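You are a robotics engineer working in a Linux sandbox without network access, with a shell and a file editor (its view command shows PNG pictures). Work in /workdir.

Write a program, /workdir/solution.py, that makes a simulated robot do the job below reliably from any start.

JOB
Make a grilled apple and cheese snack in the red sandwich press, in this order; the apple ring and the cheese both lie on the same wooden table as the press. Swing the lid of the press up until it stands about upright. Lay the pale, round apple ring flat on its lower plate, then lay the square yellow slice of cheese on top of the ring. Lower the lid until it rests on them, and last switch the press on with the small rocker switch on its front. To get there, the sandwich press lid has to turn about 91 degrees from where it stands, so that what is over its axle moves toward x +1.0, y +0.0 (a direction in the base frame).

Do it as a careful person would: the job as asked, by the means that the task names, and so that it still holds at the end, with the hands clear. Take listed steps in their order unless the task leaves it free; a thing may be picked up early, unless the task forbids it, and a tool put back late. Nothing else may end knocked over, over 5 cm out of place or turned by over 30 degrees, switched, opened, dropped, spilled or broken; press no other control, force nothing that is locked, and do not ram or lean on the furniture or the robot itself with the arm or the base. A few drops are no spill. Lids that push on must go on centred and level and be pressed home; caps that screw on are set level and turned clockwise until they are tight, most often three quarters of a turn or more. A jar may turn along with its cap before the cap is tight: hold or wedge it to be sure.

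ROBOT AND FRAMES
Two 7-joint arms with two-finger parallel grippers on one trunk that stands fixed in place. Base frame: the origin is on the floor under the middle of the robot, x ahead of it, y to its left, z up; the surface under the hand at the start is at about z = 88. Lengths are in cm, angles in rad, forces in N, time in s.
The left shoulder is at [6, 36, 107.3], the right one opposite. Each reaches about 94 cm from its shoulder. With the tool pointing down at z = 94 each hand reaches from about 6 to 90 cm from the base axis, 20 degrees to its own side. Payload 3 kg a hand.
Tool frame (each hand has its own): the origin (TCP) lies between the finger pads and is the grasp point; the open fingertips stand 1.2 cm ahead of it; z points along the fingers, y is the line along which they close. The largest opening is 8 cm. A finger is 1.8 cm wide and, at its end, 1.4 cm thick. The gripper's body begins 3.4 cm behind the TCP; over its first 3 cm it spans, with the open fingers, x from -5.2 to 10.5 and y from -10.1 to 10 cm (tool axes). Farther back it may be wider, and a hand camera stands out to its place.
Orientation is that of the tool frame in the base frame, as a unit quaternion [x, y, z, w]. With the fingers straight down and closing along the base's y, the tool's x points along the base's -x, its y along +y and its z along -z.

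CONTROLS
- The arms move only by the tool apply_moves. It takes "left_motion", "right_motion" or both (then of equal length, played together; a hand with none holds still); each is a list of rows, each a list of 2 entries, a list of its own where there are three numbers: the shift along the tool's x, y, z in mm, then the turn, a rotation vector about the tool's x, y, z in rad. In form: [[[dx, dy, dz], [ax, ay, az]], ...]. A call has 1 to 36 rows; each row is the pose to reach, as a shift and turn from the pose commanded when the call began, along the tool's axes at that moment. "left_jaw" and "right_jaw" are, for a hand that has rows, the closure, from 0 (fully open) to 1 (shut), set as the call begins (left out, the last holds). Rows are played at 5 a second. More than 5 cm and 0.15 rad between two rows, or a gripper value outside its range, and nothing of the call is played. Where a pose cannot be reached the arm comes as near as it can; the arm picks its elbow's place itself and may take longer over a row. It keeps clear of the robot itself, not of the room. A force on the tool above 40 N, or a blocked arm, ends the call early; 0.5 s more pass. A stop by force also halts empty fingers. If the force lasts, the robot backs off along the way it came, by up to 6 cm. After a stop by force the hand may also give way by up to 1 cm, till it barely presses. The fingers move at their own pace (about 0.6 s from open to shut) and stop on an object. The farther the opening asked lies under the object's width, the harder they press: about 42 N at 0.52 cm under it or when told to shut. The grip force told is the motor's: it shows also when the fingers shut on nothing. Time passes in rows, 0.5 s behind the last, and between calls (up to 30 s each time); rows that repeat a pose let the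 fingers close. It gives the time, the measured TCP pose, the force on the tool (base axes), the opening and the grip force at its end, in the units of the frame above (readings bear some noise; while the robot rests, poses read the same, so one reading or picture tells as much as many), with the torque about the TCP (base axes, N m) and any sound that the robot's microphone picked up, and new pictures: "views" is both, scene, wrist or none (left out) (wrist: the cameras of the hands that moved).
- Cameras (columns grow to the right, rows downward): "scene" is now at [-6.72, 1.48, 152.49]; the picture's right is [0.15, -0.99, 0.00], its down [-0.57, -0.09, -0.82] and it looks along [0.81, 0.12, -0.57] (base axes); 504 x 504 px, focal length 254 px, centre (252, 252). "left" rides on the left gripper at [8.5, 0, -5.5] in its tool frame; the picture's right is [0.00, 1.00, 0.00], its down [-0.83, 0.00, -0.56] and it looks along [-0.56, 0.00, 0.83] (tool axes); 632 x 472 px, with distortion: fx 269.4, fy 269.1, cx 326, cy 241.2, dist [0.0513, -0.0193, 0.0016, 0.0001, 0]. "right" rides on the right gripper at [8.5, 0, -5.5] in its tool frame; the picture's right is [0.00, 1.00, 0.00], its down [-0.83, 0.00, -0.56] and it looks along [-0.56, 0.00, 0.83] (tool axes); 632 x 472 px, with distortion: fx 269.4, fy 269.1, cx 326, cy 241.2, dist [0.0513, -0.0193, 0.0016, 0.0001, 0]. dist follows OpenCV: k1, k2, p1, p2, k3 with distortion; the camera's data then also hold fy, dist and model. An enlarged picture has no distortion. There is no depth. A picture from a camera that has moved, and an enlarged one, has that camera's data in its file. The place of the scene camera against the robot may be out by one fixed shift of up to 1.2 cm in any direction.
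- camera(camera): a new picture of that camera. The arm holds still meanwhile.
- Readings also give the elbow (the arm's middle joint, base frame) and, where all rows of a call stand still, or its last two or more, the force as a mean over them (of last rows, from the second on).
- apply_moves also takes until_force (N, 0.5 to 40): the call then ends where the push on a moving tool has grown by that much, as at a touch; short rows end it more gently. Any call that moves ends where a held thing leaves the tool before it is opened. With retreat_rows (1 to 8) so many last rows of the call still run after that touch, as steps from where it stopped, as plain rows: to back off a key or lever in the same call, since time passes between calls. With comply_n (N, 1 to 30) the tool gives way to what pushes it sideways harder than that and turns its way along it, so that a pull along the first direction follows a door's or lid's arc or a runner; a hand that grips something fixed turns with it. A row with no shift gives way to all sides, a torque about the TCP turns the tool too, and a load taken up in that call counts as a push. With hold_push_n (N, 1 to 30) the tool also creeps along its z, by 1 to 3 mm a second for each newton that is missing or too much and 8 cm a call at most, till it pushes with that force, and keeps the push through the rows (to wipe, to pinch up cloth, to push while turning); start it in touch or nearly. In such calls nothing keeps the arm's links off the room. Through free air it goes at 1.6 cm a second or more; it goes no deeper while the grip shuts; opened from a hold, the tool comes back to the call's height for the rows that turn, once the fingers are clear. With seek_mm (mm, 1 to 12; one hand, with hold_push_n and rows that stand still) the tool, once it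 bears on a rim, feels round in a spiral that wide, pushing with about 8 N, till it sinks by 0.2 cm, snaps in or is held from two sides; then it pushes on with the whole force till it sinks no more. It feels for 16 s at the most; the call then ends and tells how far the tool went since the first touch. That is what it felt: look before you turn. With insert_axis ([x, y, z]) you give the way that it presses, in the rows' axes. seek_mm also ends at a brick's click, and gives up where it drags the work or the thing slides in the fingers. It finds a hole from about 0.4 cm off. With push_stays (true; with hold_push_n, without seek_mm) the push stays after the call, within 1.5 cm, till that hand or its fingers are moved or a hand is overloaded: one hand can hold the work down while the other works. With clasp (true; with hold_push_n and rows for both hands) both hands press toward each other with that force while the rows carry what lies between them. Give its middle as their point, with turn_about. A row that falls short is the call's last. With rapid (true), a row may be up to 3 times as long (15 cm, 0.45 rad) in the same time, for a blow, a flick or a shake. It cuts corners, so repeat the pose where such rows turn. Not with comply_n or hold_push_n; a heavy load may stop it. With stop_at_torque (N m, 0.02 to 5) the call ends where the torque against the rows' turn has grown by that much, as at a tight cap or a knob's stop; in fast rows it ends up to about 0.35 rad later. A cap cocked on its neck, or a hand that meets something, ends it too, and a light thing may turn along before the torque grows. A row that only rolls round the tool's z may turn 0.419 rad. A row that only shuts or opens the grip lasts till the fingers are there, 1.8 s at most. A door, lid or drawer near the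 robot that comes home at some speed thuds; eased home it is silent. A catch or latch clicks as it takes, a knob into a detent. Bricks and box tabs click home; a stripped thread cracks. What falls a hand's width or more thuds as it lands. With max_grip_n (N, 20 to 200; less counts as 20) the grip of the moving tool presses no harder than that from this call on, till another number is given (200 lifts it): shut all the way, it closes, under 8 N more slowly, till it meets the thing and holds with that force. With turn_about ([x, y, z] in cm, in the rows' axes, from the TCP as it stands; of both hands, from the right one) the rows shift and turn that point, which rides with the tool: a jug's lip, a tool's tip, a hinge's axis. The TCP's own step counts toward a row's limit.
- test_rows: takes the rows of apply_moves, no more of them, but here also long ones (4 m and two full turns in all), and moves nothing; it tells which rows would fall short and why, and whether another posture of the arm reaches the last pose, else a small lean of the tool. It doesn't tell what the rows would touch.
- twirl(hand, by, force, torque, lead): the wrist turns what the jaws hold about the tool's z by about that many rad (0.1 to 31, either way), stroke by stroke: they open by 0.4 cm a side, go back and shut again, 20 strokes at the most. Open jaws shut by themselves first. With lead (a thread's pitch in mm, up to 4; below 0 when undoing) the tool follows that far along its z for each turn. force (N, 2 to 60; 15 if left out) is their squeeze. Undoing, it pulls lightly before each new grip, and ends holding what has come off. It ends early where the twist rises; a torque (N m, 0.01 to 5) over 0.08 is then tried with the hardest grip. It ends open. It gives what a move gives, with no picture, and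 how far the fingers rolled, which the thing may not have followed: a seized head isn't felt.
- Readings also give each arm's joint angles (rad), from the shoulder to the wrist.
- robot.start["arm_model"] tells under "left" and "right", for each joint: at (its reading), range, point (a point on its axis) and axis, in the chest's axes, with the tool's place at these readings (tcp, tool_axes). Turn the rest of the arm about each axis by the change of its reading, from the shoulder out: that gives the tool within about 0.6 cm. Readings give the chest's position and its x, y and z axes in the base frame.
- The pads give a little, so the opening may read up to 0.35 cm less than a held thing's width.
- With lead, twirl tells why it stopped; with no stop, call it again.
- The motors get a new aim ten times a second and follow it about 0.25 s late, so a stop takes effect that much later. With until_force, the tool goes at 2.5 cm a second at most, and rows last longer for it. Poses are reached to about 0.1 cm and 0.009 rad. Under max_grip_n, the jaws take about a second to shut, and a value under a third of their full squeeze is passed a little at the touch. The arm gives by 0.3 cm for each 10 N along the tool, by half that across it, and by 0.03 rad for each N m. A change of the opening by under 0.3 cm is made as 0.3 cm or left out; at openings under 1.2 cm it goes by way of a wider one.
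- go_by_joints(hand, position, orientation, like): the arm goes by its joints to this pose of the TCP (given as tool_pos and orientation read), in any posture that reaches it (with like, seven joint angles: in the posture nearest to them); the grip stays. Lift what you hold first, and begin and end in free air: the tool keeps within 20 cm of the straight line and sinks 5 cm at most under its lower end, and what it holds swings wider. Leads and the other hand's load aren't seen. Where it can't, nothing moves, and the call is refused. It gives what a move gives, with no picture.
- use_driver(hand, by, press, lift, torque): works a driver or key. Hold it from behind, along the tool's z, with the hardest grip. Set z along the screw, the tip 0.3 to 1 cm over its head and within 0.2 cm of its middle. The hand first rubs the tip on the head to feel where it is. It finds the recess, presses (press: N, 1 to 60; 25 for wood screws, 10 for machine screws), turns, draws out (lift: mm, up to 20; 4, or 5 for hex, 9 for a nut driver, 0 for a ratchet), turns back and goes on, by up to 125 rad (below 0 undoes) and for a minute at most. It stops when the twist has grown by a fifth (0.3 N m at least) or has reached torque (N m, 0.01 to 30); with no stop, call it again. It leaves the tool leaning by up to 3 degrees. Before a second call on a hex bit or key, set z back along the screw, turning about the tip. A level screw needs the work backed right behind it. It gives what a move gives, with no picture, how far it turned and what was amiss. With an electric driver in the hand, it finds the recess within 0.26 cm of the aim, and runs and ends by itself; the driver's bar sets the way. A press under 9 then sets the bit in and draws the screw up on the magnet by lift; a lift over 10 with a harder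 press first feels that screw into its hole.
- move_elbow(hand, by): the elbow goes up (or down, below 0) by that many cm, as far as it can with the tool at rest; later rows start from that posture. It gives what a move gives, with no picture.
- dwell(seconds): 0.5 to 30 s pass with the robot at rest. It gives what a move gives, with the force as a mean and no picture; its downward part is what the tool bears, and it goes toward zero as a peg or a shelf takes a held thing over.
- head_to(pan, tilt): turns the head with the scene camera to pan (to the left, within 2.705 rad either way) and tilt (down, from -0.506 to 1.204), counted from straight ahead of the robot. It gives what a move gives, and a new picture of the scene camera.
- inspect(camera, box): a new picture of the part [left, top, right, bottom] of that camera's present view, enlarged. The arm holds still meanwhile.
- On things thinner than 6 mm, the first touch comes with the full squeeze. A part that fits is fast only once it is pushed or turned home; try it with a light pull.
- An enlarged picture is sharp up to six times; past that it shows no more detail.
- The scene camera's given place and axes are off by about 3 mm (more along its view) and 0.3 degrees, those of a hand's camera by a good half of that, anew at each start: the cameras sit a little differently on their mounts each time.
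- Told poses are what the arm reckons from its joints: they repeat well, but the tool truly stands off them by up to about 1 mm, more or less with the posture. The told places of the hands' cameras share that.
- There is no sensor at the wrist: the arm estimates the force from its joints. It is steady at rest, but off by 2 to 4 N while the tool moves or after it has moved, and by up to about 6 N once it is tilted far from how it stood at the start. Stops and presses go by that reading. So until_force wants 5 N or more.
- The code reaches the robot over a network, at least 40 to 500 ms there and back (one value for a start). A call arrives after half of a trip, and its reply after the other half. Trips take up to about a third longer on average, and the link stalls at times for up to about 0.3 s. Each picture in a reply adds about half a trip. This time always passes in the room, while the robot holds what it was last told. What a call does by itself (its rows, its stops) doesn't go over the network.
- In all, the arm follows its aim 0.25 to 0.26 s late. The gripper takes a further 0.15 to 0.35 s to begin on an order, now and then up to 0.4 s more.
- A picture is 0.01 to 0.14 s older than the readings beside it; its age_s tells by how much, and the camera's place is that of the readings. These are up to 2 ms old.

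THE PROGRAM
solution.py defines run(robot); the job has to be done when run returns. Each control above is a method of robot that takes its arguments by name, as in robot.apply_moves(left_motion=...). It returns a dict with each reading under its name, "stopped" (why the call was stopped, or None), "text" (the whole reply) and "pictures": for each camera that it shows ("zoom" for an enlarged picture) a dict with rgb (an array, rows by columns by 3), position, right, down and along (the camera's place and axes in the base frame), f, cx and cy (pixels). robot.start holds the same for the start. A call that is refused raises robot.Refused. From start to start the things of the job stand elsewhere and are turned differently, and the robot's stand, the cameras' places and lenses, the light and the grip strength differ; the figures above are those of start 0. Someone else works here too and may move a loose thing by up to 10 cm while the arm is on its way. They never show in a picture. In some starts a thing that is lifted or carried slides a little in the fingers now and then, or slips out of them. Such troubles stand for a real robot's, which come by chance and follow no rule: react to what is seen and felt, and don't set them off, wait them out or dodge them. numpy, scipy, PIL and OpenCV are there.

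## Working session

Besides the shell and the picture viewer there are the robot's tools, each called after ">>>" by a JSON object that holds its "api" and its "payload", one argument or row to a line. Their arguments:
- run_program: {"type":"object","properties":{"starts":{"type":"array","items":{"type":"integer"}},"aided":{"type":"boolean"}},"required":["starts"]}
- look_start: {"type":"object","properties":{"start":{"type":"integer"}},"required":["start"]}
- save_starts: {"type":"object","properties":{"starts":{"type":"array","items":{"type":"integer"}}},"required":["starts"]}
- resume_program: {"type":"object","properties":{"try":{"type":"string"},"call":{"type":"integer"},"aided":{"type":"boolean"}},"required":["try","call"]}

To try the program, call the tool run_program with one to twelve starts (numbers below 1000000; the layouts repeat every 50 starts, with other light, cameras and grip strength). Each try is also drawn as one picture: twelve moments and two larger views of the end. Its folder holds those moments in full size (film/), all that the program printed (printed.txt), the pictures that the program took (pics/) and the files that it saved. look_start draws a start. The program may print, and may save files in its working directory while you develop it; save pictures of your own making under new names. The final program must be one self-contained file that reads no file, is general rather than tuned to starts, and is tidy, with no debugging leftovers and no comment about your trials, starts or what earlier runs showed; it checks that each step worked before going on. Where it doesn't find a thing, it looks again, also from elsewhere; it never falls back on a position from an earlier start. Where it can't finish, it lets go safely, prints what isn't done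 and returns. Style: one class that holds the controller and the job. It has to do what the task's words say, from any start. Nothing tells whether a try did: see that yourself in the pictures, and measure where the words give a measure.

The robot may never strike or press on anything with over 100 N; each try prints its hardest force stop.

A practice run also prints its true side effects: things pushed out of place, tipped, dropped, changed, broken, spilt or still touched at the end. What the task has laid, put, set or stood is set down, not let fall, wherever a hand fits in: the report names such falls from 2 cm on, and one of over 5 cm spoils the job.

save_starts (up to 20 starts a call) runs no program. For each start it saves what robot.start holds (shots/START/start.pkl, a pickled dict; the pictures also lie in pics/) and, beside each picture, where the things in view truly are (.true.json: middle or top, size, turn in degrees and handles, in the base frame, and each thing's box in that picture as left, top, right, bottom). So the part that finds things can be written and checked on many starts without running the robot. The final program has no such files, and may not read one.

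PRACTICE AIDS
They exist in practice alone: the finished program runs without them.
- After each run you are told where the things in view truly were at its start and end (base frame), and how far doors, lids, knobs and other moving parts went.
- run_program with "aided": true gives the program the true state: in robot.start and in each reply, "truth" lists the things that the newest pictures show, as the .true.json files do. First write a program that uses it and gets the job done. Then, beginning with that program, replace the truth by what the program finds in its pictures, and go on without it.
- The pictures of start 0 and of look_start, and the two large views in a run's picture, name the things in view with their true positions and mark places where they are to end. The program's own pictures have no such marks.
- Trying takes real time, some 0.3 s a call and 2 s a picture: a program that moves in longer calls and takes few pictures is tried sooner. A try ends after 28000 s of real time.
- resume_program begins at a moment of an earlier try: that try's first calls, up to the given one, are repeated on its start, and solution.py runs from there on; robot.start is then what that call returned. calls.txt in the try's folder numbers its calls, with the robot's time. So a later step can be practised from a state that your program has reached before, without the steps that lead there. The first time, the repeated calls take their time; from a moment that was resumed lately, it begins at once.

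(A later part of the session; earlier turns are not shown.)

```bash
cd /workdir; sed -n 1,420p main.py
```

```text
"""Grill an apple ring with cheese: open the press, stack the food, close it, switch it on.

Lengths are in cm, angles in degrees, forces in N. A pose is (position, rotation matrix).
The press frame has its origin on the floor under the middle of the hinge, x toward the back.
"""
from contextlib import suppress
from itertools import combinations, product

import cv2
import numpy as np
from scipy.spatial.transform import Rotation

TABLE = 88.0
UP = np.array([0.0, 0.0, 1.0])
SIDE = {"left": 1, "right": -1}
SHOULDER = {"left": (6.0, 36.0), "right": (6.0, -36.0)}
ELBOW_OUT = [1.2, -1.25, -0.8, 2.3, -0.2, 1.7, -0.7]    # joint angles of a parked arm, in rad

# The press as rounded boxes: low corner, high corner, rounding, rides on the lid, is red.
PRESS = [
    ((-24.85, -14.85, 89.0), (-2.1, 14.85, 92.6), 1.65, False, True),     # base shell
    ((-23.65, -13.7, 92.4), (-3.25, 13.7, 93.55), 0.35, False, False),    # lower plate
    ((-24.85, -14.85, 95.55), (-2.1, 14.85, 100.05), 1.85, True, True),   # lid shell
    ((-23.65, -13.7, 94.8), (-3.25, 13.7, 95.8), 0.35, True, False),      # upper plate
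    ((-31.1, -10.4, 95.5), (-29.0, 10.4, 97.6), 1.04, True, False),       # handle bar
    ((-30.0, 9.35, 95.85), (-23.0, 11.45, 97.95), 1.04, True, False),     # its two arms
    ((-30.0, -11.45, 95.85), (-23.0, -9.35, 97.95), 1.04, True, False),
]
LOW, HIGH, ROUNDING, ON_LID, IS_RED = (np.array(column) for column in zip(*PRESS))
HINGE = np.array([0.0, 0.0, 95.1])
BAR = np.array([-30.05, 0.0, 96.55])
PLATE = np.array([-13.5, 0.0, 93.8])
ROCKER = np.array([-25.85, -11.0, 90.1])
LAMP = np.array([-25.0, -8.4, 90.8])
LID_UPRIGHT, LID_ON_FOOD = 100.0, 3.1

# Thickness, half the width of the yellow top, is square.
FOOD = {"apple ring": (0.6, 3.1, False), "cheese": (0.9, 3.24, True)}
GRASP_HEIGHT = 1.35
CORNER_FIRST = 45.0    # a corner goes toward the hinge, as the lid can wedge a straight edge out of the press
LEVELS = (TABLE + 0.9, PLATE[2], PLATE[2] + 0.6)    # the tops of the cheese, the plate and the ring on it
GLARE = 244            # where a picture's red clips, wood turns yellow too, but food has more green than this

# The hand in its tool frame, as boxes that reach back along the wrist.
OPEN_FINGERS = [((-0.9, 4.0, -30), (0.9, 5.4, 1.2)), ((-0.9, -5.4, -30), (0.9, -4.0, 1.2)),
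                ((-1.0, -6.7, -30), (1.0, 6.7, -1.2))]
HAND_BODY = [((-1.85, -10.1, -30), (1.85, 10.1, -3.45)), ((-5.2, -2.0, -30), (3.2, 2.0, -4.4)),
             ((0.0, -1.3, -30), (10.6, 1.3, -4.8))]


class Cook:
    def __init__(self, robot):
        self.robot = robot
        self.state = robot.start
        self.aim = {hand: self.measured(hand) for hand in SIDE}
        self.press = None      # x and y of the hinge, yaw, lid angle
        self.wood = {}         # hue of the table, for each camera
        self.stack = None      # where the ring lies on the plate
        self.away = []         # the hands that have left their parking places
        self.tries = dict.fromkeys(FOOD, 0)
        self.switch_pushed = False

    # ------------------------------------------------------------------ geometry

    @staticmethod
    def turn(axis, degrees):
        return Rotation.from_euler(axis, degrees, degrees=True).as_matrix()

    def pointing(self, pitch=90.0, yaw=0.0, roll=0.0):
        """Fingers `pitch` below level toward `yaw`; at no roll the camera is on the near side."""
        return self.turn("z", yaw) @ self.turn("y", pitch + 90) @ self.turn("z", roll)

    @staticmethod
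    def backed(pose, distance):
        return pose[0] - distance * pose[1][:, 2], pose[1]

    @staticmethod
    def raised(pose, height):
        return pose[0] + height * UP, pose[1]

    @staticmethod
    def at_height(pose, z):
        return np.array([*pose[0][:2], z]), pose[1]

    @staticmethod
    def lean(pose):
        return np.linalg.norm(pose[1][:2, 2])

    @staticmethod
    def box_distance(points, low, high, rounding=0.0):
        out = np.abs(points - (low + high) / 2) - (high - low) / 2 + rounding
        inside = np.minimum(out.max(-1, keepdims=True), 0)
        return (np.linalg.norm(np.maximum(out, 0), axis=-1, keepdims=True) + inside - rounding)[..., 0]

    def room(self, pose, boxes, points):
        """How near the hand's boxes come to the points in this pose; more than 1.5 cm doesn't count."""
        boxes = np.array(boxes)
        return self.box_distance((points - pose[0]) @ pose[1], boxes[:, :1], boxes[:, 1:]).min(initial=1.5)

    def on_press(self, point):
        return np.asarray(point, float) @ self.turn("z", self.press[2]).T + [*self.press[:2], 0]

    def press_distance(self, points, press):
        """Signed distance of the points from each part of the press, as parts by points."""
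        local = (points - [*press[:2], 0]) @ self.turn("z", press[2])
        local = np.where(ON_LID[:, None, None], (local - HINGE) @ self.turn("y", press[3]) + HINGE, local)
        return self.box_distance(local, LOW[:, None], HIGH[:, None], ROUNDING[:, None, None])

    # -------------------------------------------------------------------- motion

    def measured(self, hand):
        return (np.array(self.state[hand + "_tool_pos"], float),
                Rotation.from_quat(self.state[hand + "_orientation"]).as_matrix())

    def move(self, hand, *poses, step=4.0, hold=0, width=None, touching=False, **options):
        """Go through the poses, `step` cm a row. Tells whether the hand got there unstopped."""
        path, (p, r) = [], self.aim[hand]
        for q, s in poses:
            spin = Rotation.from_matrix(r.T @ s).as_rotvec()
            count = max(1, int(np.ceil(max(np.linalg.norm(q - p) / step, np.linalg.norm(spin) / 0.13))))
            path += [(p + (q - p) * k, r @ Rotation.from_rotvec(spin * k).as_matrix())
                     for k in np.arange(1, count + 1) / count]
            p, r = q, s
        path += [(p, r)] * hold
        if width is not None:
            options[hand + "_jaw"] = 1 - width / 8
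        for first in range(0, len(path), 36):
            (p, r), part = self.aim[hand], path[first:first + 36]
            rows = [[(10 * (q - p) @ r).tolist(), Rotation.from_matrix(r.T @ s).as_rotvec().tolist()]
                    for q, s in part]
            self.state = self.robot.apply_moves(**{hand + "_motion": rows}, **options)
            self.aim[hand] = part[-1]
            p, r = self.measured(hand)
            miss = np.linalg.norm(p - part[-1][0]) + 12 * Rotation.from_matrix(r.T @ part[-1][1]).magnitude()
            failed = bool(self.state["stopped"]) or miss > 2.0
            if failed or not touching:
                self.aim[hand] = p, r
            if failed:
                return False
        return True

    def travel(self, hand, *poses, **options):
        if not self.move(hand, *poses, **options):
            raise RuntimeError(f"the {hand} hand did not get through ({self.state['stopped'] or 'out of reach'})")

    def set_width(self, hand, width, **options):
        self.move(hand, self.aim[hand], width=width, hold=6, touching=True, **options)
        return self.state[hand + "_grip_width"]

    def park(self, hand, outward=0.0):
        """Up and out to its own side, with the camera on the table in front of the press."""
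        place = np.array([34.0, (36.0 + outward) * SIDE[hand], 130.0])
        ahead = self.on_press([-32, -4, TABLE]) - place
        slant = np.degrees(np.arctan2(np.hypot(*ahead[:2]), -ahead[2]))
        facing = self.pointing(min(90, 110 - slant), np.degrees(np.arctan2(ahead[1], ahead[0])))
        p, r = self.aim[hand]
        above = np.array([min(p[0], place[0] + 20), p[1], max(p[2], 122)])
        self.travel(hand, self.at_height((p, r), max(p[2], 110)), (above, self.half_upright(r)),
                    (place, facing), width=8.0)
        self.reset_elbow(hand)

    def reset_elbow(self, hand):
        """Each trip moves the elbow a little toward the trunk: swing it back out, the tool staying put."""
        with suppress(self.robot.Refused):
            self.state = self.robot.go_by_joints(hand=hand, position=self.state[hand + "_tool_pos"],
                                                 orientation=self.state[hand + "_orientation"], like=ELBOW_OUT)
            self.aim[hand] = self.measured(hand)

    def withdraw(self):
        while self.away:
            self.park(self.away[-1])
            self.away.pop()
        return True

    def half_upright(self, rotation):
        """Halfway between a rotation and fingers down, so that wide turns unwind the way they came."""
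        spin = Rotation.from_matrix(self.pointing().T @ rotation).as_rotvec()
        return self.pointing() @ Rotation.from_rotvec(spin / 2).as_matrix()

    def bring(self, hand, pose, width=8.0):
        """Come down on a pose from above. The other hand makes room if that is on its side."""
        p, r = pose
        other, crossing = "right" if hand == "left" else "left", -SIDE[hand] * p[1]
        if crossing > 6:
            self.park(other, crossing)
        self.away = [other, hand] if crossing > 6 or other in self.away else [hand]
        above = np.array([np.clip(p[0], 36, 54), p[1], max(p[2], 122)])
        self.travel(hand, (above, self.half_upright(r)), self.at_height(pose, max(p[2], 110)), width=width, hold=1)
        self.travel(hand, pose, step=1, hold=2, until_force=12)

    # ------------------------------------------------------------------- cameras

    def look(self, camera):
        return dict(self.robot.camera(camera=camera)["pictures"][camera], camera=camera)

    @staticmethod
    def lens(picture):
        matrix = np.array([[picture["f"], 0, picture["cx"] - 0.5],
                           [0, picture.get("fy", picture["f"]), picture["cy"] - 0.5], [0, 0, 1]])
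        axes = np.array([picture["right"], picture["down"], picture["along"]], float)
        return matrix, np.array(picture.get("dist", np.zeros(5)), float), axes

    def rays(self, picture, pixels):
        matrix, distortion, axes = self.lens(picture)
        flat = cv2.undistortPoints(pixels.reshape(-1, 1, 2), matrix, distortion)[:, 0]
        rays = np.c_[flat, np.ones(len(flat))] @ axes
        return rays / np.linalg.norm(rays, axis=1, keepdims=True)

    def colours(self, picture, points):
        """The colour that the picture shows at each point of a grid; black where out of view."""
        matrix, (k1, k2, p1, p2, k3), axes = self.lens(picture)
        x, y, depth = np.moveaxis((points - picture["position"]) @ axes.T, -1, 0)
        x, y = x / np.maximum(depth, 1e-3), y / np.maximum(depth, 1e-3)
        r = np.minimum(x * x + y * y, 3.0)
        gain = 1 + r * (k1 + r * (k2 + r * k3))
        u = (x * gain + 2 * p1 * x * y + p2 * (r + 2 * x * x)) * matrix[0, 0] + matrix[0, 2]
        v = (y * gain + 2 * p2 * x * y + p1 * (r + 2 * y * y)) * matrix[1, 1] + matrix[1, 2]
        pixels = np.where((r < 3.0)[..., None], np.stack([u, v], -1), -9).astype(np.float32)
        smooth = cv2.GaussianBlur(picture["rgb"].astype(np.float32), (0, 0), 0.8)
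        return cv2.remap(smooth, pixels, None, cv2.INTER_LINEAR)

    @staticmethod
    def grid(centre, radius, cell):
        """A level square of points around the centre, x along the columns and y along the rows."""
        ticks = np.arange(-radius, radius + cell / 2, cell)
        return np.stack([*np.meshgrid(ticks, ticks), np.zeros((len(ticks),) * 2)], -1) + centre

    @staticmethod
    def red(colours):
        r, g, b = np.moveaxis(colours, -1, 0)
        return (r > 30) & (g < 0.58 * r) & (g - b < 0.28 * (r - b))

    def yellow(self, picture, colours, glare=0):
        r, g, b = np.moveaxis(colours, -1, 0)
        hue, exposed = self.wood[picture["camera"]][0], (r > 50) & ((r < 250) | (g > glare))
        return (g - b - hue * (r - b) > 0.028 * (r + 40)) & (r - b > 0.12 * r) & exposed

    def learn_wood(self, picture):
        """Note the table's colour in this camera, against which food and crockery stand out."""
        colours = self.colours(picture, self.grid(self.on_press([-38, -8, TABLE]), 14, 0.5)).reshape(-1, 3)
        r, g, b = colours[(colours[:, 0] > 60) & (colours[:, 0] < 250)].T
        if len(r) > 300:
            self.wood[picture["camera"]] = np.median((g - b) / np.maximum(r - b, 1)), np.median(1 - b / r)

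    # ----------------------------------------------------------- finding the press

    def outline_rays(self, picture, press):
        """Sight lines along red or black edges near the press: origin, direction, outward, is red."""
        image = cv2.GaussianBlur(picture["rgb"].astype(np.float32), (0, 0), 0.8)
        gx, gy = cv2.Sobel(image, -1, 1, 0), cv2.Sobel(image, -1, 0, 1)
        v, u = np.nonzero(cv2.Canny(gx.astype(np.int16), gy.astype(np.int16), 25, 50, L2gradient=True))
        pixels = np.c_[u, v].astype(float)
        middle = np.array([*press[:2], 0]) + self.turn("z", press[2]) @ [-13, 0, 103] - picture["position"]
        near = np.flatnonzero(np.linalg.norm(np.cross(middle, self.rays(picture, pixels)), axis=1) < 31)
        near = near[::1 + len(near) // 12000]
        pixels, v, u = pixels[near], v[near], u[near]
        strength = np.hypot(gx, gy)
        channel = strength[v, u].argmax(1)
        normal = np.c_[gx[v, u, channel], gy[v, u, channel]] / strength[v, u, channel][:, None]

        def at(field, offset):
            return cv2.remap(field, (pixels + offset * normal)[None].astype(np.float32), None, cv2.INTER_LINEAR)[0]

        before, peak, after = (at(strength.max(2), offset) for offset in (-1, 0, 1))
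        shift = (before - after) / np.minimum(2 * (before - 2 * peak + after), -1e-6)
        pixels += normal * np.clip(shift, -0.7, 0.7)[:, None]
        rays = self.rays(picture, pixels)
        outward = np.cross(self.rays(picture, pixels + normal[:, ::-1] * [1, -1]), rays)
        outward /= np.linalg.norm(outward, axis=1, keepdims=True)
        outward *= np.sign(((self.rays(picture, pixels + normal) - rays) * outward).sum(1, keepdims=True))
        found = []
        for sign in (1, -1):
            inner, outer = at(image, -2.5 * sign), at(image, 2.5 * sign)
            warmth = inner[:, 0] - inner[:, 1]
            red = self.red(inner) & ~self.red(outer)
            black = ((inner[:, 0] < 110) & (warmth < 22) & (outer[:, 0] > inner[:, 0] + 15)
                     & (outer[:, 0] - outer[:, 1] > warmth + 12))
            origin = np.broadcast_to(picture["position"], rays.shape)
            found.append(np.c_[origin, rays, sign * outward, red][red | black])
        found = np.concatenate(found)
        return found[::1 + len(found) // 1000]

    def outline_misfit(self, lines, press):
        """By how much each sight line misses grazing the press, where, and on which part."""
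        origin, ray, outward, red = lines[:, :3], lines[:, 3:6], lines[:, 6:9], lines[:, 9] > 0
        depth = np.full((len(PRESS), len(lines), 1), 64.0)
        for stride in 32 / 2.0 ** np.arange(11):
            points = origin + ray * depth
            slope = self.press_distance(points + 0.01 * ray, press) - self.press_distance(points, press)
            depth -= stride * np.sign(slope)[..., None]
        miss = self.press_distance(points, press)
        points = points + outward * (1 - miss)[..., None]
        fits = (IS_RED[:, None] == red) & (self.press_distance(points, press) > 0.8)
        miss = np.where(fits, miss, 50.0)
        index = np.abs(miss).argmin(0), np.arange(len(lines))
        return miss[index], points[index], index

    def fit_press(self, pictures, guess, tolerances=(1, 0.6, 0.4, 0.25, 0.2, 0.15, 0.15), any_lid=False):
        """Shift the model until its outline lies on the pictures' edges; keep it if enough do."""
        press = np.array(guess, float)
        lines = np.concatenate([self.outline_rays(picture, press) for picture in pictures])
        if len(lines) < 100:
            return False
        if any_lid:
            press[3] = max(range(0, 101, 4), key=lambda lid: np.exp(
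                -self.outline_misfit(lines[::3], [*press[:3], lid])[0] ** 2).sum())
        for tolerance in tolerances:
            miss, points, index = self.outline_misfit(lines, press)
            weight = 1 / (1 + (miss / tolerance) ** 2) ** 2
            here = self.press_distance(points, press)[index]
            slopes = np.array([self.press_distance(points, press + nudge)[index] - here
                               for nudge in 0.01 * np.eye(4)]) / 0.01
            press -= np.linalg.solve(slopes * weight @ slopes.T + 0.3 * np.eye(4), slopes * weight @ miss)
        if (np.abs(miss) < 0.35).mean() < 0.17:
            return False
        self.press = press
        return True

    def find_press(self):
        """The shut press is the one red patch of its size; the hand cameras then fix its pose."""
        for head in (None, (0.0, 0.7), (0.5, 0.7), (-0.5, 0.7)):
            if head:
                self.robot.head_to(pan=head[0], tilt=head[1])
            hands = [self.look(hand) for hand in SIDE]
            for picture in [self.look("scene")] + hands:
                grid = self.grid([65, 0, 98.5], 60, 0.5)
                mask = self.red(self.colours(picture, grid)).astype(np.uint8)
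                for contour in cv2.findContours(mask, cv2.RETR_EXTERNAL, cv2.CHAIN_APPROX_SIMPLE)[0]:
                    centre, size, angle = cv2.minAreaRect(contour)
                    if not 450 < cv2.contourArea(contour) / 4 < 1100 or max(size) / 2 > 42:
                        continue
                    yaw = (angle + 45) % 90 - 45
                    hinge = grid[0, 0] + [centre[0] / 2, centre[1] / 2, 0] + self.turn("z", yaw) @ [13.5, 0, 0]
                    if self.fit_press(hands, [*hinge[:2], yaw, 0], (3, 2, 2, 1.5, 1, 1, 0.6, 0.4, 0.3, 0.2)):
                        return
        raise RuntimeError("the sandwich press was not found")

    def survey(self):
        """With both hands parked, look from all sides and bring the press's pose up to date."""
        self.withdraw()
        pictures = [self.look(camera) for camera in ("left", "right", "scene")]
        if not (self.fit_press(pictures[:2], self.press, any_lid=True)
                or self.fit_press(pictures[:2], self.press, (6, 5, 4, 3, 2, 2, 1.5, 1, 0.6, 0.4, 0.2))):
            self.find_press()
        for picture in pictures:
            self.learn_wood(picture)
        return pictures

    # ------------------------------------------------------------ finding the food

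    def spot(self, picture, name, centre, radius):
        """Look for a yellow patch of a piece's shape at the centre's height. Gives its underside's pose."""
        thickness, half, square = FOOD[name]
        cell, fill = 0.15, 0.98 if square else 0.79
        grid = self.grid(centre, radius, cell)
        top, bottom = (self.colours(picture, grid + height * UP) for height in (thickness, 0.2))
        contours, best, least = [], None, 1.0
        for glare in (0, GLARE - 16, GLARE):
            mask = self.yellow(picture, top, glare) & (self.yellow(picture, bottom, glare) | (not square))
            mask = cv2.morphologyEx(mask.astype(np.uint8), cv2.MORPH_OPEN, np.ones((3, 3), np.uint8))
            contours += cv2.findContours(mask, cv2.RETR_EXTERNAL, cv2.CHAIN_APPROX_SIMPLE)[0]
        for contour in contours:
            hull = cv2.convexHull(contour)
            middle, size, yaw = cv2.minAreaRect(hull)
            if min(size) * cell < 4:
                continue
            covered = cv2.contourArea(hull)
            error = np.linalg.norm([np.log(covered / fill * (cell / half / 2) ** 2) / 0.35,
                                    np.log(size[0] / size[1]) / 0.3, (covered / size[0] / size[1] - fill) / 0.11,
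                                    (1 - cv2.contourArea(contour) / covered) / 0.3])
            foot = grid[0, 0] + [middle[0] * cell, middle[1] * cell, 0]
            out = np.linalg.norm(grid - foot, axis=-1)
            holed = np.median(top[out < 0.7, 1]) < 0.955 * np.median(top[abs(out - 1.4) < 0.25, 1])
            if error < least and holed != square:
                best, least = (foot, self.turn("z", yaw)), error
        return best

    def edge_contrast(self, picture, name, feet, rotations, gap, scale=1.0):
        """Along a piece's outline in each pose: how much paler or yellower it is inside, and that colour."""
        thickness, half, square = FOOD[name]
        angles = np.radians(np.arange(3, 360, 6))
        spokes = normals = np.c_[np.cos(angles), np.sin(angles), 0 * angles]
        if square:
            spokes = spokes / np.abs(spokes).max(1, keepdims=True)
            normals = np.trunc(spokes)
        axes = np.swapaxes(rotations, -1, -2)
        rim, out, up = feet[:, None] + scale * half * spokes @ axes, normals @ axes, thickness * axes[..., 2:, :]
        side_shows = square & (((picture["position"] - rim) * out).sum(-1, keepdims=True) > 0)
        inner = self.colours(picture, rim + up - gap * out)
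        outer = self.colours(picture, rim + up * ~side_shows + gap * out)
        step = np.log((inner + 25) / (outer + 25))
        paler, yellower = step @ [-0.5, 2, -0.5], step @ [-2.8, 4, -1.2]
        return np.maximum(np.maximum(paler, yellower), 0), inner

    def trace(self, picture, name, pose):
        """In a close picture, slide the piece's outline onto the edges near where it is expected."""
        foot, rotation = pose
        for reach, cell, gap, skew, scales in ((3.0, 0.2, 0.28, 5, [1]),
                                               (0.35, 0.05, 0.14, 1, np.linspace(0.91, 1.06, 6))):
            feet, tried = self.grid(foot, reach, cell).reshape(-1, 3), []
            for angle, scale in product(skew * np.arange(-3, 4) if name == "cheese" else [0], scales):
                turned = rotation @ self.turn("z", angle)
                contrast, _ = self.edge_contrast(picture, name, feet, turned, gap, scale)
                score = np.tanh(contrast / 0.25).mean(1)
                tried.append((score.max(), (contrast[score.argmax()] > 0.1).mean(), feet[score.argmax()], turned))
            _, share, foot, rotation = max(tried, key=lambda entry: entry[0])
        _, inner = self.edge_contrast(picture, name, foot[None], rotation, 0.4)
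        cornered = name != "cheese" or self.yellow(picture, inner).mean() > 0.6
        return (foot, rotation) if share > 0.8 and cornered else None

    def fit_piece(self, pictures, name, centre):
        """From two close pictures, find a piece at any height and tilt: the best guesses breed."""
        feet = np.concatenate([self.grid([*centre[:2], z], 30, 1.5) for z in TABLE + np.arange(0.5, 8, 2)])
        feet = feet[np.all([self.yellow(picture, self.colours(picture, feet)) for picture in pictures], 0)]
        if len(feet) == 0:
            return None
        random = np.random.default_rng(self.tries[name])
        feet = random.choice(feet, 400)
        turns = Rotation.from_euler("zyz", random.uniform(0, [360, 65, 360], (400, 3)), degrees=True).as_matrix()
        for gap, keep in zip(np.geomspace(1.2, 0.16, 40), np.geomspace(400, 12, 40).astype(int)):
```

```bash
cd /workdir; sed -n 420,740p main.py
```

```text
        for gap, keep in zip(np.geomspace(1.2, 0.16, 40), np.geomspace(400, 12, 40).astype(int)):
            count, brood = len(feet), 4000 // len(feet)
            nudge = (random.normal(0, gap, (count, brood, 6)) * np.linspace(0, 1, brood)[:, None]).reshape(-1, 6)
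            feet = feet.repeat(brood, 0) + nudge[:, :3]
            turns = Rotation.from_rotvec(nudge[:, 3:] / 2).as_matrix() @ turns.repeat(brood, 0)
            edges = [self.edge_contrast(picture, name, feet, turns, gap) for picture in pictures]
            contrast = np.array([step * self.yellow(p, inner) for p, (step, inner) in zip(pictures, edges)])
            possible = (turns[:, 2, 2] > 0.2) & (feet[:, 2] - 3.3 * np.hypot(*turns[:, :2, 2].T) > TABLE - 0.8)
            score = np.tanh(contrast / 0.25).mean((0, 2)) * possible
            best = score.reshape(count, brood).argmax(1) + brood * np.arange(count)
            best = best[np.argsort(-score[best])[:keep]]
            feet, turns = feet[best], turns[best]
        return (feet[0], turns[0]) if (contrast[:, best[0]] > 0.1).mean() > 0.76 else None

    def spot_anywhere(self, pictures, name):
        """Where two cameras agree on a piece: on the ring in the press, on the plate or on the table."""
        places = [(self.on_press(PLATE), 12), (self.on_press([-30, -4, TABLE]), 42)]
        if name == "cheese" and self.stack is not None:
            places.insert(0, (self.stack, 9))
        for centre, radius in places:
            found = filter(None, (self.spot(picture, name, centre, radius) for picture in pictures))
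            for one, other in combinations(found, 2):
                if np.linalg.norm(one[0] - other[0]) < 2.5:
                    return one
        return None

    def search(self, name):
        """Look from above for a piece that is hidden, leans, or lies against the other one."""
        for x, y in ((-32, 0), (-43, 0), (-30, -22), (-30, 22)):
            place = self.on_press([x, y, 112])
            hand, pictures = "left" if place[1] > 0 else "right", []
            self.bring(hand, (place - [0, 10 * SIDE[hand], 0], self.pointing()))
            for side in (-10, 10):
                self.travel(hand, (place + [0, side * SIDE[hand], 0], self.pointing()), hold=2)
                pictures.append(self.look(hand))
            self.withdraw()
            found = self.fit_piece(pictures, name, place + [8, 0, 0])
            if found:
                return found
        raise RuntimeError(f"the {name} was not found")

    def find(self, pictures, name):
        """Every third try does not trust the view from afar."""
        self.tries[name] += 1
        return (self.tries[name] % 3 and self.spot_anywhere(pictures, name)) or self.search(name)

    def other_food(self, pictures, grid, centre):
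        """Which points of a grid are covered by food, leaving out the piece at the centre."""
        votes = sum(self.yellow(picture, self.colours(picture, grid + 0.7 * UP), GLARE) for picture in pictures)
        return (votes >= 2) & (np.linalg.norm((grid - centre)[..., :2], axis=-1) > 4.5)

    def obstacles(self, pictures, name, centre):
        """The top points of what stands around a piece: the press, crockery and the other piece."""
        ground = TABLE if centre[2] < PLATE[2] - 0.5 else PLATE[2]
        grid = self.grid([*centre[:2], ground], 16, 0.5)
        beside = np.linalg.norm((grid - centre)[..., :2], axis=-1) > 4.5
        thickness = next(FOOD[other][0] for other in FOOD if other != name)
        top, footing = np.where(self.other_food(pictures, grid, centre), ground + thickness, 0), None
        for height in np.arange(0.75, 14, 0.5):
            layer = grid + height * UP
            pale, bare = 0, False
            for picture in pictures:
                colours = self.colours(picture, layer)
                r, g, b = np.moveaxis(colours, -1, 0)
                saturation = (r - b) / np.maximum(r, 1) / self.wood[picture["camera"]][1]
                pale = pale + ((saturation < 0.7) & (r > 110))
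                bare = bare | ((saturation > 0.85) & (r > 60) & (g > 0.6 * r)) | self.yellow(picture, colours)
            solid = (pale >= 2) & ~bare & beside
            if footing is None:
                footing = cv2.dilate(solid.astype(np.uint8), np.ones((11, 11), np.uint8)) > 0
            press = self.press_distance(layer.reshape(-1, 3), self.press).min(0).reshape(top.shape) < 0
            top[solid & footing | press] = ground + height + 0.25
        return np.c_[grid[top > 0][:, :2], top[top > 0]]

    def grasp(self, piece, angle, offset):
        """Fingers down on two sides of a piece, their tips as low as what it lies on allows."""
        (foot, rotation), lean, facing = piece, self.lean(piece), self.pointing(yaw=angle)
        floors = [level for level in LEVELS if level < foot[2] + 0.3 - 2 * lean]
        height = max(TABLE, *floors, foot[2] - 0.3 - lean ** 2) + GRASP_HEIGHT
        return self.at_height((foot + 0.3 * rotation[:, 2] + offset * facing[:, 0], facing), height)

    def choose_grasp(self, piece, square, obstacles):
        """The hand's yaw and offset that close along a level line with the most room, and that room."""
        if square:
            edges = [np.degrees(np.arctan2(-x, y)) for x, y, _ in (*piece[1].T[:2], *-piece[1].T[:2])]
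            options = [(edge + skew, offset, 0.06 * abs(skew) + (0.35 + self.lean(piece)) * abs(offset))
                       for edge, skew, offset in product(edges, (0, -7, 7, -13, 13), (0, -1, 1, -1.8, 1.8))]
        else:
            options = [(angle, 0, 0) for angle in range(-120, 121, 10)]
        rated = []
        for angle, offset, cost in options:
            pose = self.grasp(piece, angle, offset)
            room = self.room(pose, OPEN_FINGERS + HAND_BODY, obstacles)
            cost += 0.004 * abs(angle) + 4 * abs(piece[1][:, 2] @ pose[1][:, 1])
            rated.append((abs(angle) <= 120, room - cost, angle, offset, room))
        return max(rated)[2:]

    def choose_slide(self, foot, obstacles):
        """The shift that brings a piece farthest into the open, and a yaw with which the hand has room on it."""
        edge = self.press[0] - (48 if foot[2] < PLATE[2] - 0.5 else 17)
        rated = []
        for heading, angle in product(range(0, 360, 15), range(-120, 121, 15)):
            way, facing = self.turn("z", heading) @ [5.0, 0, 0], self.pointing(yaw=angle)
            path = [foot + 1.8 * UP + k * way for k in (0, 0.5, 1)]
            room = min(self.room((p, facing), HAND_BODY, obstacles) for p in path)
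            free = sum(np.linalg.norm((obstacles - p)[:, :2], axis=1).min(initial=9) for p in path)
            if room > 0 and path[-1][0] > min(edge, foot[0] + 4.5):
                rated.append((free + 2 * room - 0.004 * abs(angle), way, angle))
        if not rated:
            raise RuntimeError("there is no room to get at the food")
        return max(rated, key=lambda entry: entry[0])[1:]

    # ------------------------------------------------------------------- the lid

    def handle_pose(self, hand, lid):
        """The fingers across the handle bar, with the camera outward, at this angle of the lid."""
        bar = HINGE + self.turn("y", lid) @ (BAR - HINGE + [0, 5.5 * SIDE[hand], 0])
        facing = self.pointing(np.interp(lid, [40, 100], [55, 30]), self.press[2], 90 * SIDE[hand])
        return self.backed((self.on_press(bar), facing), -0.2)

    def swing_lid(self, goal):
        """Take the handle loosely, so that it can turn in the fingers; lead it to the goal, or else back."""
        hand = "left" if self.press[1] > -1 else "right"
        self.bring(hand, self.backed(self.handle_pose(hand, self.press[3]), 11), width=4.2)
        if not self.fit_press([self.look(hand)], self.press):
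            return
        start = np.clip(self.press[3], 0, LID_UPRIGHT)
        grasp = self.handle_pose(hand, start)
        self.travel(hand, self.backed(grasp, 4))
        reached = self.move(hand, grasp, step=0.5, until_force=10, touching=True)
        if reached and 1.6 < self.set_width(hand, 0.0, max_grip_n=20) < 2.8:
            self.set_width(hand, 2.65)
            last = goal if goal > start else goal + 6
            eased = start + (last - start) * (1 - np.cos(np.linspace(0, np.pi, 36))) / 2
            arc = [self.handle_pose(hand, lid) for lid in eased]
            if not self.move(hand, *arc, touching=True):
                passed = np.argmin([np.linalg.norm(p - self.aim[hand][0]) for p, _ in arc])
                self.move(hand, *arc[passed::-1], step=1, touching=True)
            elif goal < start:
                self.move(hand, self.handle_pose(hand, goal - 2.3), step=0.25, width=3.6, touching=True)
        self.set_width(hand, 4.4)
        self.travel(hand, self.backed(self.aim[hand], 11), step=2)

    def open_lid(self):
        self.swing_lid(LID_UPRIGHT)
        self.survey()
        return self.press[3] > 85

    def close_lid(self):
        self.swing_lid(LID_ON_FOOD)
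        self.survey()
        return abs(self.press[3] - LID_ON_FOOD) < 2

    # ------------------------------------------------------------------ the food

    def holding(self, hand):
        return self.set_width(hand, 0.0, max_grip_n=20) > 4.8

    def slide_clear(self, hand, piece, obstacles):
        """Set the shut fingertips on a piece that is hemmed in, and draw it into the open."""
        way, angle = self.choose_slide(piece[0], obstacles)
        touch = piece[0] + 1.2 * UP, self.pointing(yaw=angle)
        self.travel(hand, self.at_height(self.aim[hand], touch[0][2] + 11), step=2)
        self.travel(hand, self.raised(touch, 11), width=0.3, hold=3)
        if self.move(hand, self.raised(touch, 2 + 4 * self.lean(piece)), step=1, hold=2, until_force=8):
            self.move(hand, touch, step=0.15, until_force=5)
            p, r = self.aim[hand]
            self.move(hand, (p + way, r), step=0.4, hold_push_n=5)
        self.travel(hand, self.raised(self.aim[hand], 9), step=2)

    def pick(self, hand, name, pictures, piece):
        """Take a piece by its edges, looking again on the way down. Gives its pose in the tool frame."""
        *choice, _ = self.choose_grasp(piece, name == "cheese", self.obstacles(pictures, name, piece[0]))
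        self.bring(hand, self.raised(self.grasp(piece, *choice), 11))
        for height in (3.0, 0.0):
            picture = self.look(hand)
            seen = self.trace(picture, name, piece)
            if not seen or np.linalg.norm(seen[0] - piece[0]) > 1 + height:
                return None
            piece = seen
            if height:
                obstacles = self.obstacles(pictures + [picture], name, piece[0])
                *choice, room = self.choose_grasp(piece, name == "cheese", obstacles)
                self.travel(hand, self.raised(self.grasp(piece, *choice), 11))
            grasp = self.grasp(piece, *choice)
            if room > -0.1:
                self.move(hand, self.raised(grasp, height), step=1 if height else 0.4, hold=2, until_force=8)
            if self.aim[hand][0][2] > grasp[0][2] + height + 0.6:
                self.slide_clear(hand, piece, obstacles)
                return None
        p, r = self.measured(hand)
        if self.holding(hand):
            return (piece[0] - p) @ r, r.T @ piece[1]
        self.set_width(hand, 8.0)
        return None

    def lowering(self, hand, held, goal):
        """The hand's poses that tip a held piece over its lowest edge until it lies flat at the goal."""
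        facing, lean = self.pointing(yaw=self.press[2] - CORNER_FIRST * SIDE[hand]), self.lean(held)
        downhill = facing @ held[1][:, 2] * [1, 1, 0] / max(lean, 0.01)
        arc = [goal - facing @ held[0] + 3.3 * ((1 - np.cos(tilt)) * downhill + np.sin(tilt) * UP)
               for tilt in np.linspace(0, np.arcsin(lean), 1 + int(6 * lean))[::-1]]
        return [self.at_height((p, facing), max(p[2] + 0.05, goal[2] + 1.3)) for p in arc]

    def put(self, hand, held, goal):
        """Carry the held piece over the goal and set it down there, or else on what is under it."""
        poses = self.lowering(hand, held, goal)
        over = self.raised(poses[0], 2.0)
        for _ in range(3):
            arrived = self.move(hand, self.at_height(self.aim[hand], over[0][2]), over, step=2, hold=2)
            kept = self.holding(hand)
            if arrived or not kept:
                break
        if kept:
            if not arrived:
                poses = [self.at_height(self.aim[hand], TABLE + GRASP_HEIGHT)]
            if not self.move(hand, *poses, step=0.4, hold=2, until_force=6 + 14 * self.lean(held)):
                self.move(hand, poses[-1], step=0.2, hold=2, until_force=6)
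        self.set_width(hand, 8.0)
        self.travel(hand, self.raised(self.aim[hand], 9), step=2, hold=2)

    def lay(self, name, pictures, piece, goal, tolerance):
        """Move a piece to the goal. Gives where it is then seen to lie, if that is near enough."""
        hand = min(SIDE, key=lambda h: max(np.linalg.norm(p[:2] - SHOULDER[h]) for p in (piece[0], goal)))
        held = self.pick(hand, name, pictures, piece)
        if held is None:
            return None
        self.put(hand, held, goal)
        seen = self.trace(self.look(hand), name, (goal, self.turn("z", self.press[2] + CORNER_FIRST)))
        return seen[0] if seen and np.linalg.norm(seen[0] - goal) < tolerance else None

    def lay_ring(self):
        """On the middle of the plate, or beside the cheese if that is in the way."""
        pictures, self.stack = self.survey(), None
        ring, plate = self.find(pictures, "apple ring"), self.grid(self.on_press(PLATE), 9.5, 0.5)
        covered = plate[self.other_food(pictures, plate, ring[0])]
        goal = min((self.on_press(PLATE + [0, y, 0]) for y in (0, 3, -3, 6, -6, 9, -9)),
                   key=lambda place: (np.linalg.norm(covered - place, axis=1) < 6).sum() // 20)
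        foot = self.lay("apple ring", pictures, ring, goal, 1.8)
        if foot is not None:
            self.stack = foot + FOOD["apple ring"][0] * UP
        return foot is not None

    def ring_astray(self, pictures):
        ring = self.spot_anywhere(pictures, "apple ring")
        return self.stack is None or bool(ring and np.linalg.norm((ring[0] - self.stack)[:2]) > 1.5)

    def lay_cheese(self):
        pictures = self.survey()
        if self.ring_astray(pictures):
            self.lay_ring()
            return False
        foot = self.lay("cheese", pictures, self.find(pictures, "cheese"), self.stack, 1.2)
        return foot is not None and not self.ring_astray(self.survey())

    # ---------------------------------------------------------------- the switch

    def lamp_lit(self, hand):
        self.bring(hand, (self.on_press([-40, LAMP[1], 102]), self.pointing(yaw=self.press[2])))
        picture = self.look(hand)
        self.fit_press([picture], self.press)
        y, z = np.meshgrid(np.arange(-2, 2.01, 0.1), np.arange(-0.5, 0.51, 0.1))
        white = self.colours(picture, self.on_press(LAMP + np.stack([0 * y, y, z], -1))).min(-1)
        return white[:, 12:29].max() > np.median(white, axis=1).max() + 55

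    def switch_on(self):
        """With one fingertip, from under the handle, press the rocker's lower half till it clicks."""
        def tip(ahead, down=0.0):
            return (self.on_press(ROCKER + [ahead - 1.13, -4.36, 1.45 - down]),
                    self.pointing(32, self.press[2] - 8, 160))

        if self.switch_pushed and self.lamp_lit("left"):
            return True
        self.switch_pushed = True
        self.bring("left", self.backed(tip(-1), 10))
        self.fit_press([self.look("left")], self.press)
        if self.move("left", self.backed(tip(-1), 10), tip(-1), step=1, hold=1, until_force=8):
            force = 0.0
            for depth in np.arange(0.1, 2.0, 0.15):
                pushed = self.move("left", tip(depth, 0.03 * min(force, 14)), step=0.3, hold=1, touching=True)
                force = -self.state["left_contact_force"][0]
                if not pushed or force > 27 or "click" in self.state["text"]:
                    break
        self.travel("left", tip(-1), self.backed(tip(-1), 10), step=1.5)
        return self.lamp_lit("left")

    # ------------------------------------------------------------------- the job

    def get_ready(self):
        self.find_press()
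        for hand in SIDE:
            self.park(hand)
        self.survey()
        return True

    def persist(self, step, attempts):
        """Repeat a step until it has seen that it worked."""
        for _ in range(attempts):
            try:
                self.withdraw()
                if step():
                    return True
            except (RuntimeError, self.robot.Refused) as trouble:
                print(f"Trouble: {trouble}.")
        return False

    def cook(self):
        steps = [("find the press", self.get_ready, 2), ("open the lid", self.open_lid, 4),
                 ("lay the apple ring on the plate", self.lay_ring, 10),
                 ("lay the cheese on the ring", self.lay_cheese, 10),
                 ("lower the lid", self.close_lid, 4), ("switch the press on", self.switch_on, 3)]
        while steps and self.persist(*steps[0][1:]):
            steps.pop(0)
        undone = [step[0] for step in steps]
        if not self.persist(self.withdraw, 2):
            undone.append("take the hands away")
        print(f"Not done: {'; '.join(undone)}." if undone else "The snack is in the press and the press is on.")


def run(robot):
    Cook(robot).cook()
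```

```bash
cd /workdir; cat dbg.py; cat sm.sh; cat ex11.py; ls runs | tail -30
```

```text
# ---- development logging only
import pickle, time
_out=[]
def _p(*a): _out.append(' '.join(map(str,a)))
class _Proxy:
    def __init__(s,r): s.r=r; s.start=r.start; s.Refused=r.Refused; s.n=0; s.T={}; s.log=[]; s.note(r.start)
    def note(s,o):
        for t in o.get('truth') or []: s.T[t['name']]=t
    def __getattr__(s,k):
        def f(**kw):
            try: o=getattr(s.r,k)(**kw)
            except s.Refused as e: _p('STOP refused',k,e); raise
            s.n+=1; s.note(o)
            if k=='apply_moves':
                for h in SIDE:
                    if h+'_motion' in kw:
                        _p(f"#{s.n} t={o['time']:.0f} {h[0]} n={len(kw[h+'_motion'])} {o[h+'_tool_pos']} F{o[h+'_contact_force']} w={o[h+'_grip_width']} g={o[h+'_grip_force']} q={np.round(o[h+'_joint angles'],1).tolist()} e={np.round(o[h+'_elbow']).astype(int).tolist()}",
                              'STOP '+str(o['stopped']) if o['stopped'] else '', ' '.join(l for l in o['text'].split('\n') if 'sound' in l or 'heard' in l or 'short' in l or 'lean' in l or 'touch' in l))
            if k=='go_by_joints': _p(f"#{s.n} t={o['time']:.0f} reset {kw['hand'][0]} {np.round(o[kw['hand']+'_joint angles'],1).tolist()}", 'STOP '+str(o['stopped']) if o['stopped'] else '',' '.join(l for l in o['text'].split('\n') if 'lean' in l))
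            return o
        return f
def _wrap(name,show):
    g=getattr(Cook,name)
    def f(self,*a,**k):
        t=time.process_time(); o=g(self,*a,**k); m=show(self,o,*a,**k)
        if m: _p('   >',name,m,'(%.1fs)'%(time.process_time()-t))
        return o
    setattr(Cook,name,f)
_r=lambda x:np.round(np.array(x,float),2).tolist()
def _fit(c,o,pics,*a,**k):
    l=c.robot.T.get('sandwich press lid'); tr=[*l['pivot'][:2],np.degrees(np.arctan2(-l['axis'][0],l['axis'][1])),l['now']] if l else None
    c.robot.log.append(('fit',[p.get('n') for p in pics],tr))
    return f"{o} {[p['camera'][0] for p in pics]} {_r(c.press) if c.press is not None else None} err {_r(c.press-tr) if tr and c.press is not None else None} q {_r(getattr(c,'quality',0))}"
def _yaw(o): return np.degrees(np.arctan2(o[1][1,0],o[1][0,0]))
def _mid(o,name): return o[0]+o[1][:,2]*FOOD[name][0]/2
def _true(c,name): return c.robot.T.get('apple ring' if name=='apple ring' else 'raclette cheese')
def _spot(c,o,pic,name,centre,radius):
    t=_true(c,name)
    c.robot.log.append(('spot',pic.get('n'),name,centre,radius,t,dict(c.wood)))
    if o is None: return None if radius<=12 else f"{name} {pic['camera']} r{radius} NONE true {t and t['centre']}"
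    return f"{name} {pic['camera']} r{radius} {_r(o[0])}"+(f" err {_r(_mid(o,name)-t['centre'])} dyaw {(_yaw(o)-t['yaw']+45)%90-45:.0f}" if t else '')
def _trace(c,o,pic,name,pose):
    t=_true(c,name)
    c.robot.log.append(('trace',pic.get('n'),name,pose,t))
    s=f"{name} {pic['camera']} "+(f"{_r(o[0])} moved {_r((o[0]-pose[0])[:2])} yaw {_yaw(o):.0f}" if o else f"NONE at {_r(pose[0])}")
    if t: s+=f" err {_r(_mid(o or pose,name)-t['centre'])} tyaw {t['yaw']}"
    return s
def _piece(c,o,pics,name,centre):
    t=_true(c,name)
    c.robot.log.append(('piece',[p.get('n') for p in pics],name,centre,t,dict(c.wood)))
    return f"{name} share {_r(getattr(c,'share',0))} "+(f"{_r(_mid(o,name))} normal {_r(o[1][:,2])}" if o else "NONE")+f" true {t and t['centre']}"
_wrap('fit_piece',_piece)
def _look(c,o,cam): o['n']=c.robot.n
_wrap('fit_press',_fit); _wrap('spot',_spot); _wrap('look',_look); _wrap('trace',_trace)
_wrap('choose_grasp',lambda c,o,*a:f"{_r(o[:2])} room {o[2]:.2f} n={len(a[-1])}")
_wrap('choose_slide',lambda c,o,*a:f"{_r(o[0])} {o[1]}")
_wrap('slide_clear',lambda c,o,*a:"done")
_wrap('lamp_lit',lambda c,o,*a:f"{o} true {c.robot.T.get('sandwich press switch',{}).get('now')}")
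def run(robot):
    p=_Proxy(robot)
    try: Cook(p).cook()
    finally: pickle.dump(p.log,open('log.pkl','wb')); open('log.txt','w').write('\n'.join(_out)+'\n')
#!/bin/bash
# short digest of tries
for d in "$@"; do echo "== $d $(cat $d/printed.txt | tr '\n' ' ')"; grep -E "STOP|NONE|False|heard|lamp|lean|slide" $d/log.txt | grep -v "None err None" | sed -E 's/q=\[[^]]*\]//; s/; the commanded pose is now the measured one//; s/\([0-9.]+s\)//' | cut -c1-190; done

# ---- harness: which stacks creep under the lid
import json
KEY={'apple ring':'apple ring','cheese':'raclette cheese'}
def get(p,name):
    t=p.T[KEY[name]]; return np.array([*t['centre'][:2],t['foot_top_z'][0]]),t['yaw']
def shift(c,p,name,goal,yaw,rng,target=0):
    foot,y=get(p,name); hand=min(SIDE,key=lambda h:max(np.linalg.norm(q[:2]-SHOULDER[h]) for q in (foot,goal)))
    a=(y+45)%90-45 if name=='cheese' else (y-target+45)%90-45
    g=(foot+1.35*UP,c.pointing(yaw=a)); f=(goal+1.4*UP,c.pointing(yaw=-SIDE[hand]*yaw))
    if c.away!=[hand]: c.withdraw(); c.bring(hand,c.raised(g,9))
    c.travel(hand,c.raised(g,9),c.raised(g,2),step=3); c.move(hand,g,step=.5,hold=2,until_force=10); c.holding(hand)
    c.move(hand,c.at_height(g,98.5),c.at_height(f,98.5),step=2,hold=1); c.move(hand,f,step=.5,hold=2,until_force=6)
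    c.set_width(hand,8.0); c.travel(hand,c.raised(f,9),step=3); c.look(hand)
def run(robot):
    p=_Proxy(robot); c=Cook(p); c.get_ready(); c.open_lid(); l=p.T['sandwich press lid']
    rng=np.random.default_rng(int(1000*robot.start['left_tool_pos'][0])+SEED)
    c.persist(c.lay_ring,5); c.persist(c.lay_cheese,5)
    Cook.fit_press=lambda *a,**k: True
    rows=[]
    try:
      for k in range(N):
        l=p.T['sandwich press lid']; c.press=np.array([*l['pivot'][:2],np.degrees(np.arctan2(-l['axis'][0],l['axis'][1])),100.]); mid=c.on_press(PLATE)
        ring,_=get(p,'apple ring')
        if k%2==0 or np.linalg.norm(ring-mid)>1.5:
            shift(c,p,'cheese',c.on_press(PLATE+[0,10*(1 if c.press[1]<1 else -1),0]),0,rng)
            shift(c,p,'apple ring',mid+[*rng.uniform(-.4,.4,2),0],0,rng,TARGET(rng,k)); ring,_=get(p,'apple ring')
        d,yaw=CONFIG(rng,k)
        shift(c,p,'cheese',ring+[*d,.6],yaw,rng); c.withdraw()
        r0,ry=get(p,'apple ring'); c0,cy=get(p,'cheese')
        c.swing_lid(LID_ON_FOOD); t0=c.state['time']; p.dwell(seconds=6); c.look('scene'); lid=p.T['sandwich press lid']['now']
        l=p.T['sandwich press lid']; c.press=np.array([*l['pivot'][:2],np.degrees(np.arctan2(-l['axis'][0],l['axis'][1])),lid]); moved=c.on_press(PLATE)-mid; hand=c.away[-1]; c.bring=lambda h,pose,width=8: c.travel(h,pose,width=width)
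        c.swing_lid(LID_UPRIGHT); del c.bring; c.withdraw(); c.look('left'); c.look('scene')
        r1,_=get(p,'apple ring'); c1,_=get(p,'cheese'); r1=r1-moved; c1=c1-moved
        if p.T['sandwich press lid']['now']<95: break
        rows.append(dict(k=k,moved=_r(moved[:2]),ring=_r((r0-mid)[:2]),ry=ry,d=_r((c0-r0)[:2]),cy=cy,lid=lid,dr=_r((r1-r0)[:2]),dc=_r((c1-c0)[:2]),z=_r([r1[2],c1[2]])))
        json.dump(rows,open('rows.json','w'))
    finally: open('log.txt','w').write('\n'.join(_out)+'\n')
026_start266
026_start267
026_start268
026_start270
027_start35
027_start36
027_start37
027_start38
027_start39
027_start40
027_start41
027_start42
027_start43
027_start44
027_start45
027_start46
028_start37
028_start44
029_start44
030_start44
031_start44
032_start37
033_start151
033_start165
033_start206
033_start266
033_start267
033_start270
033_start37
033_start44
```

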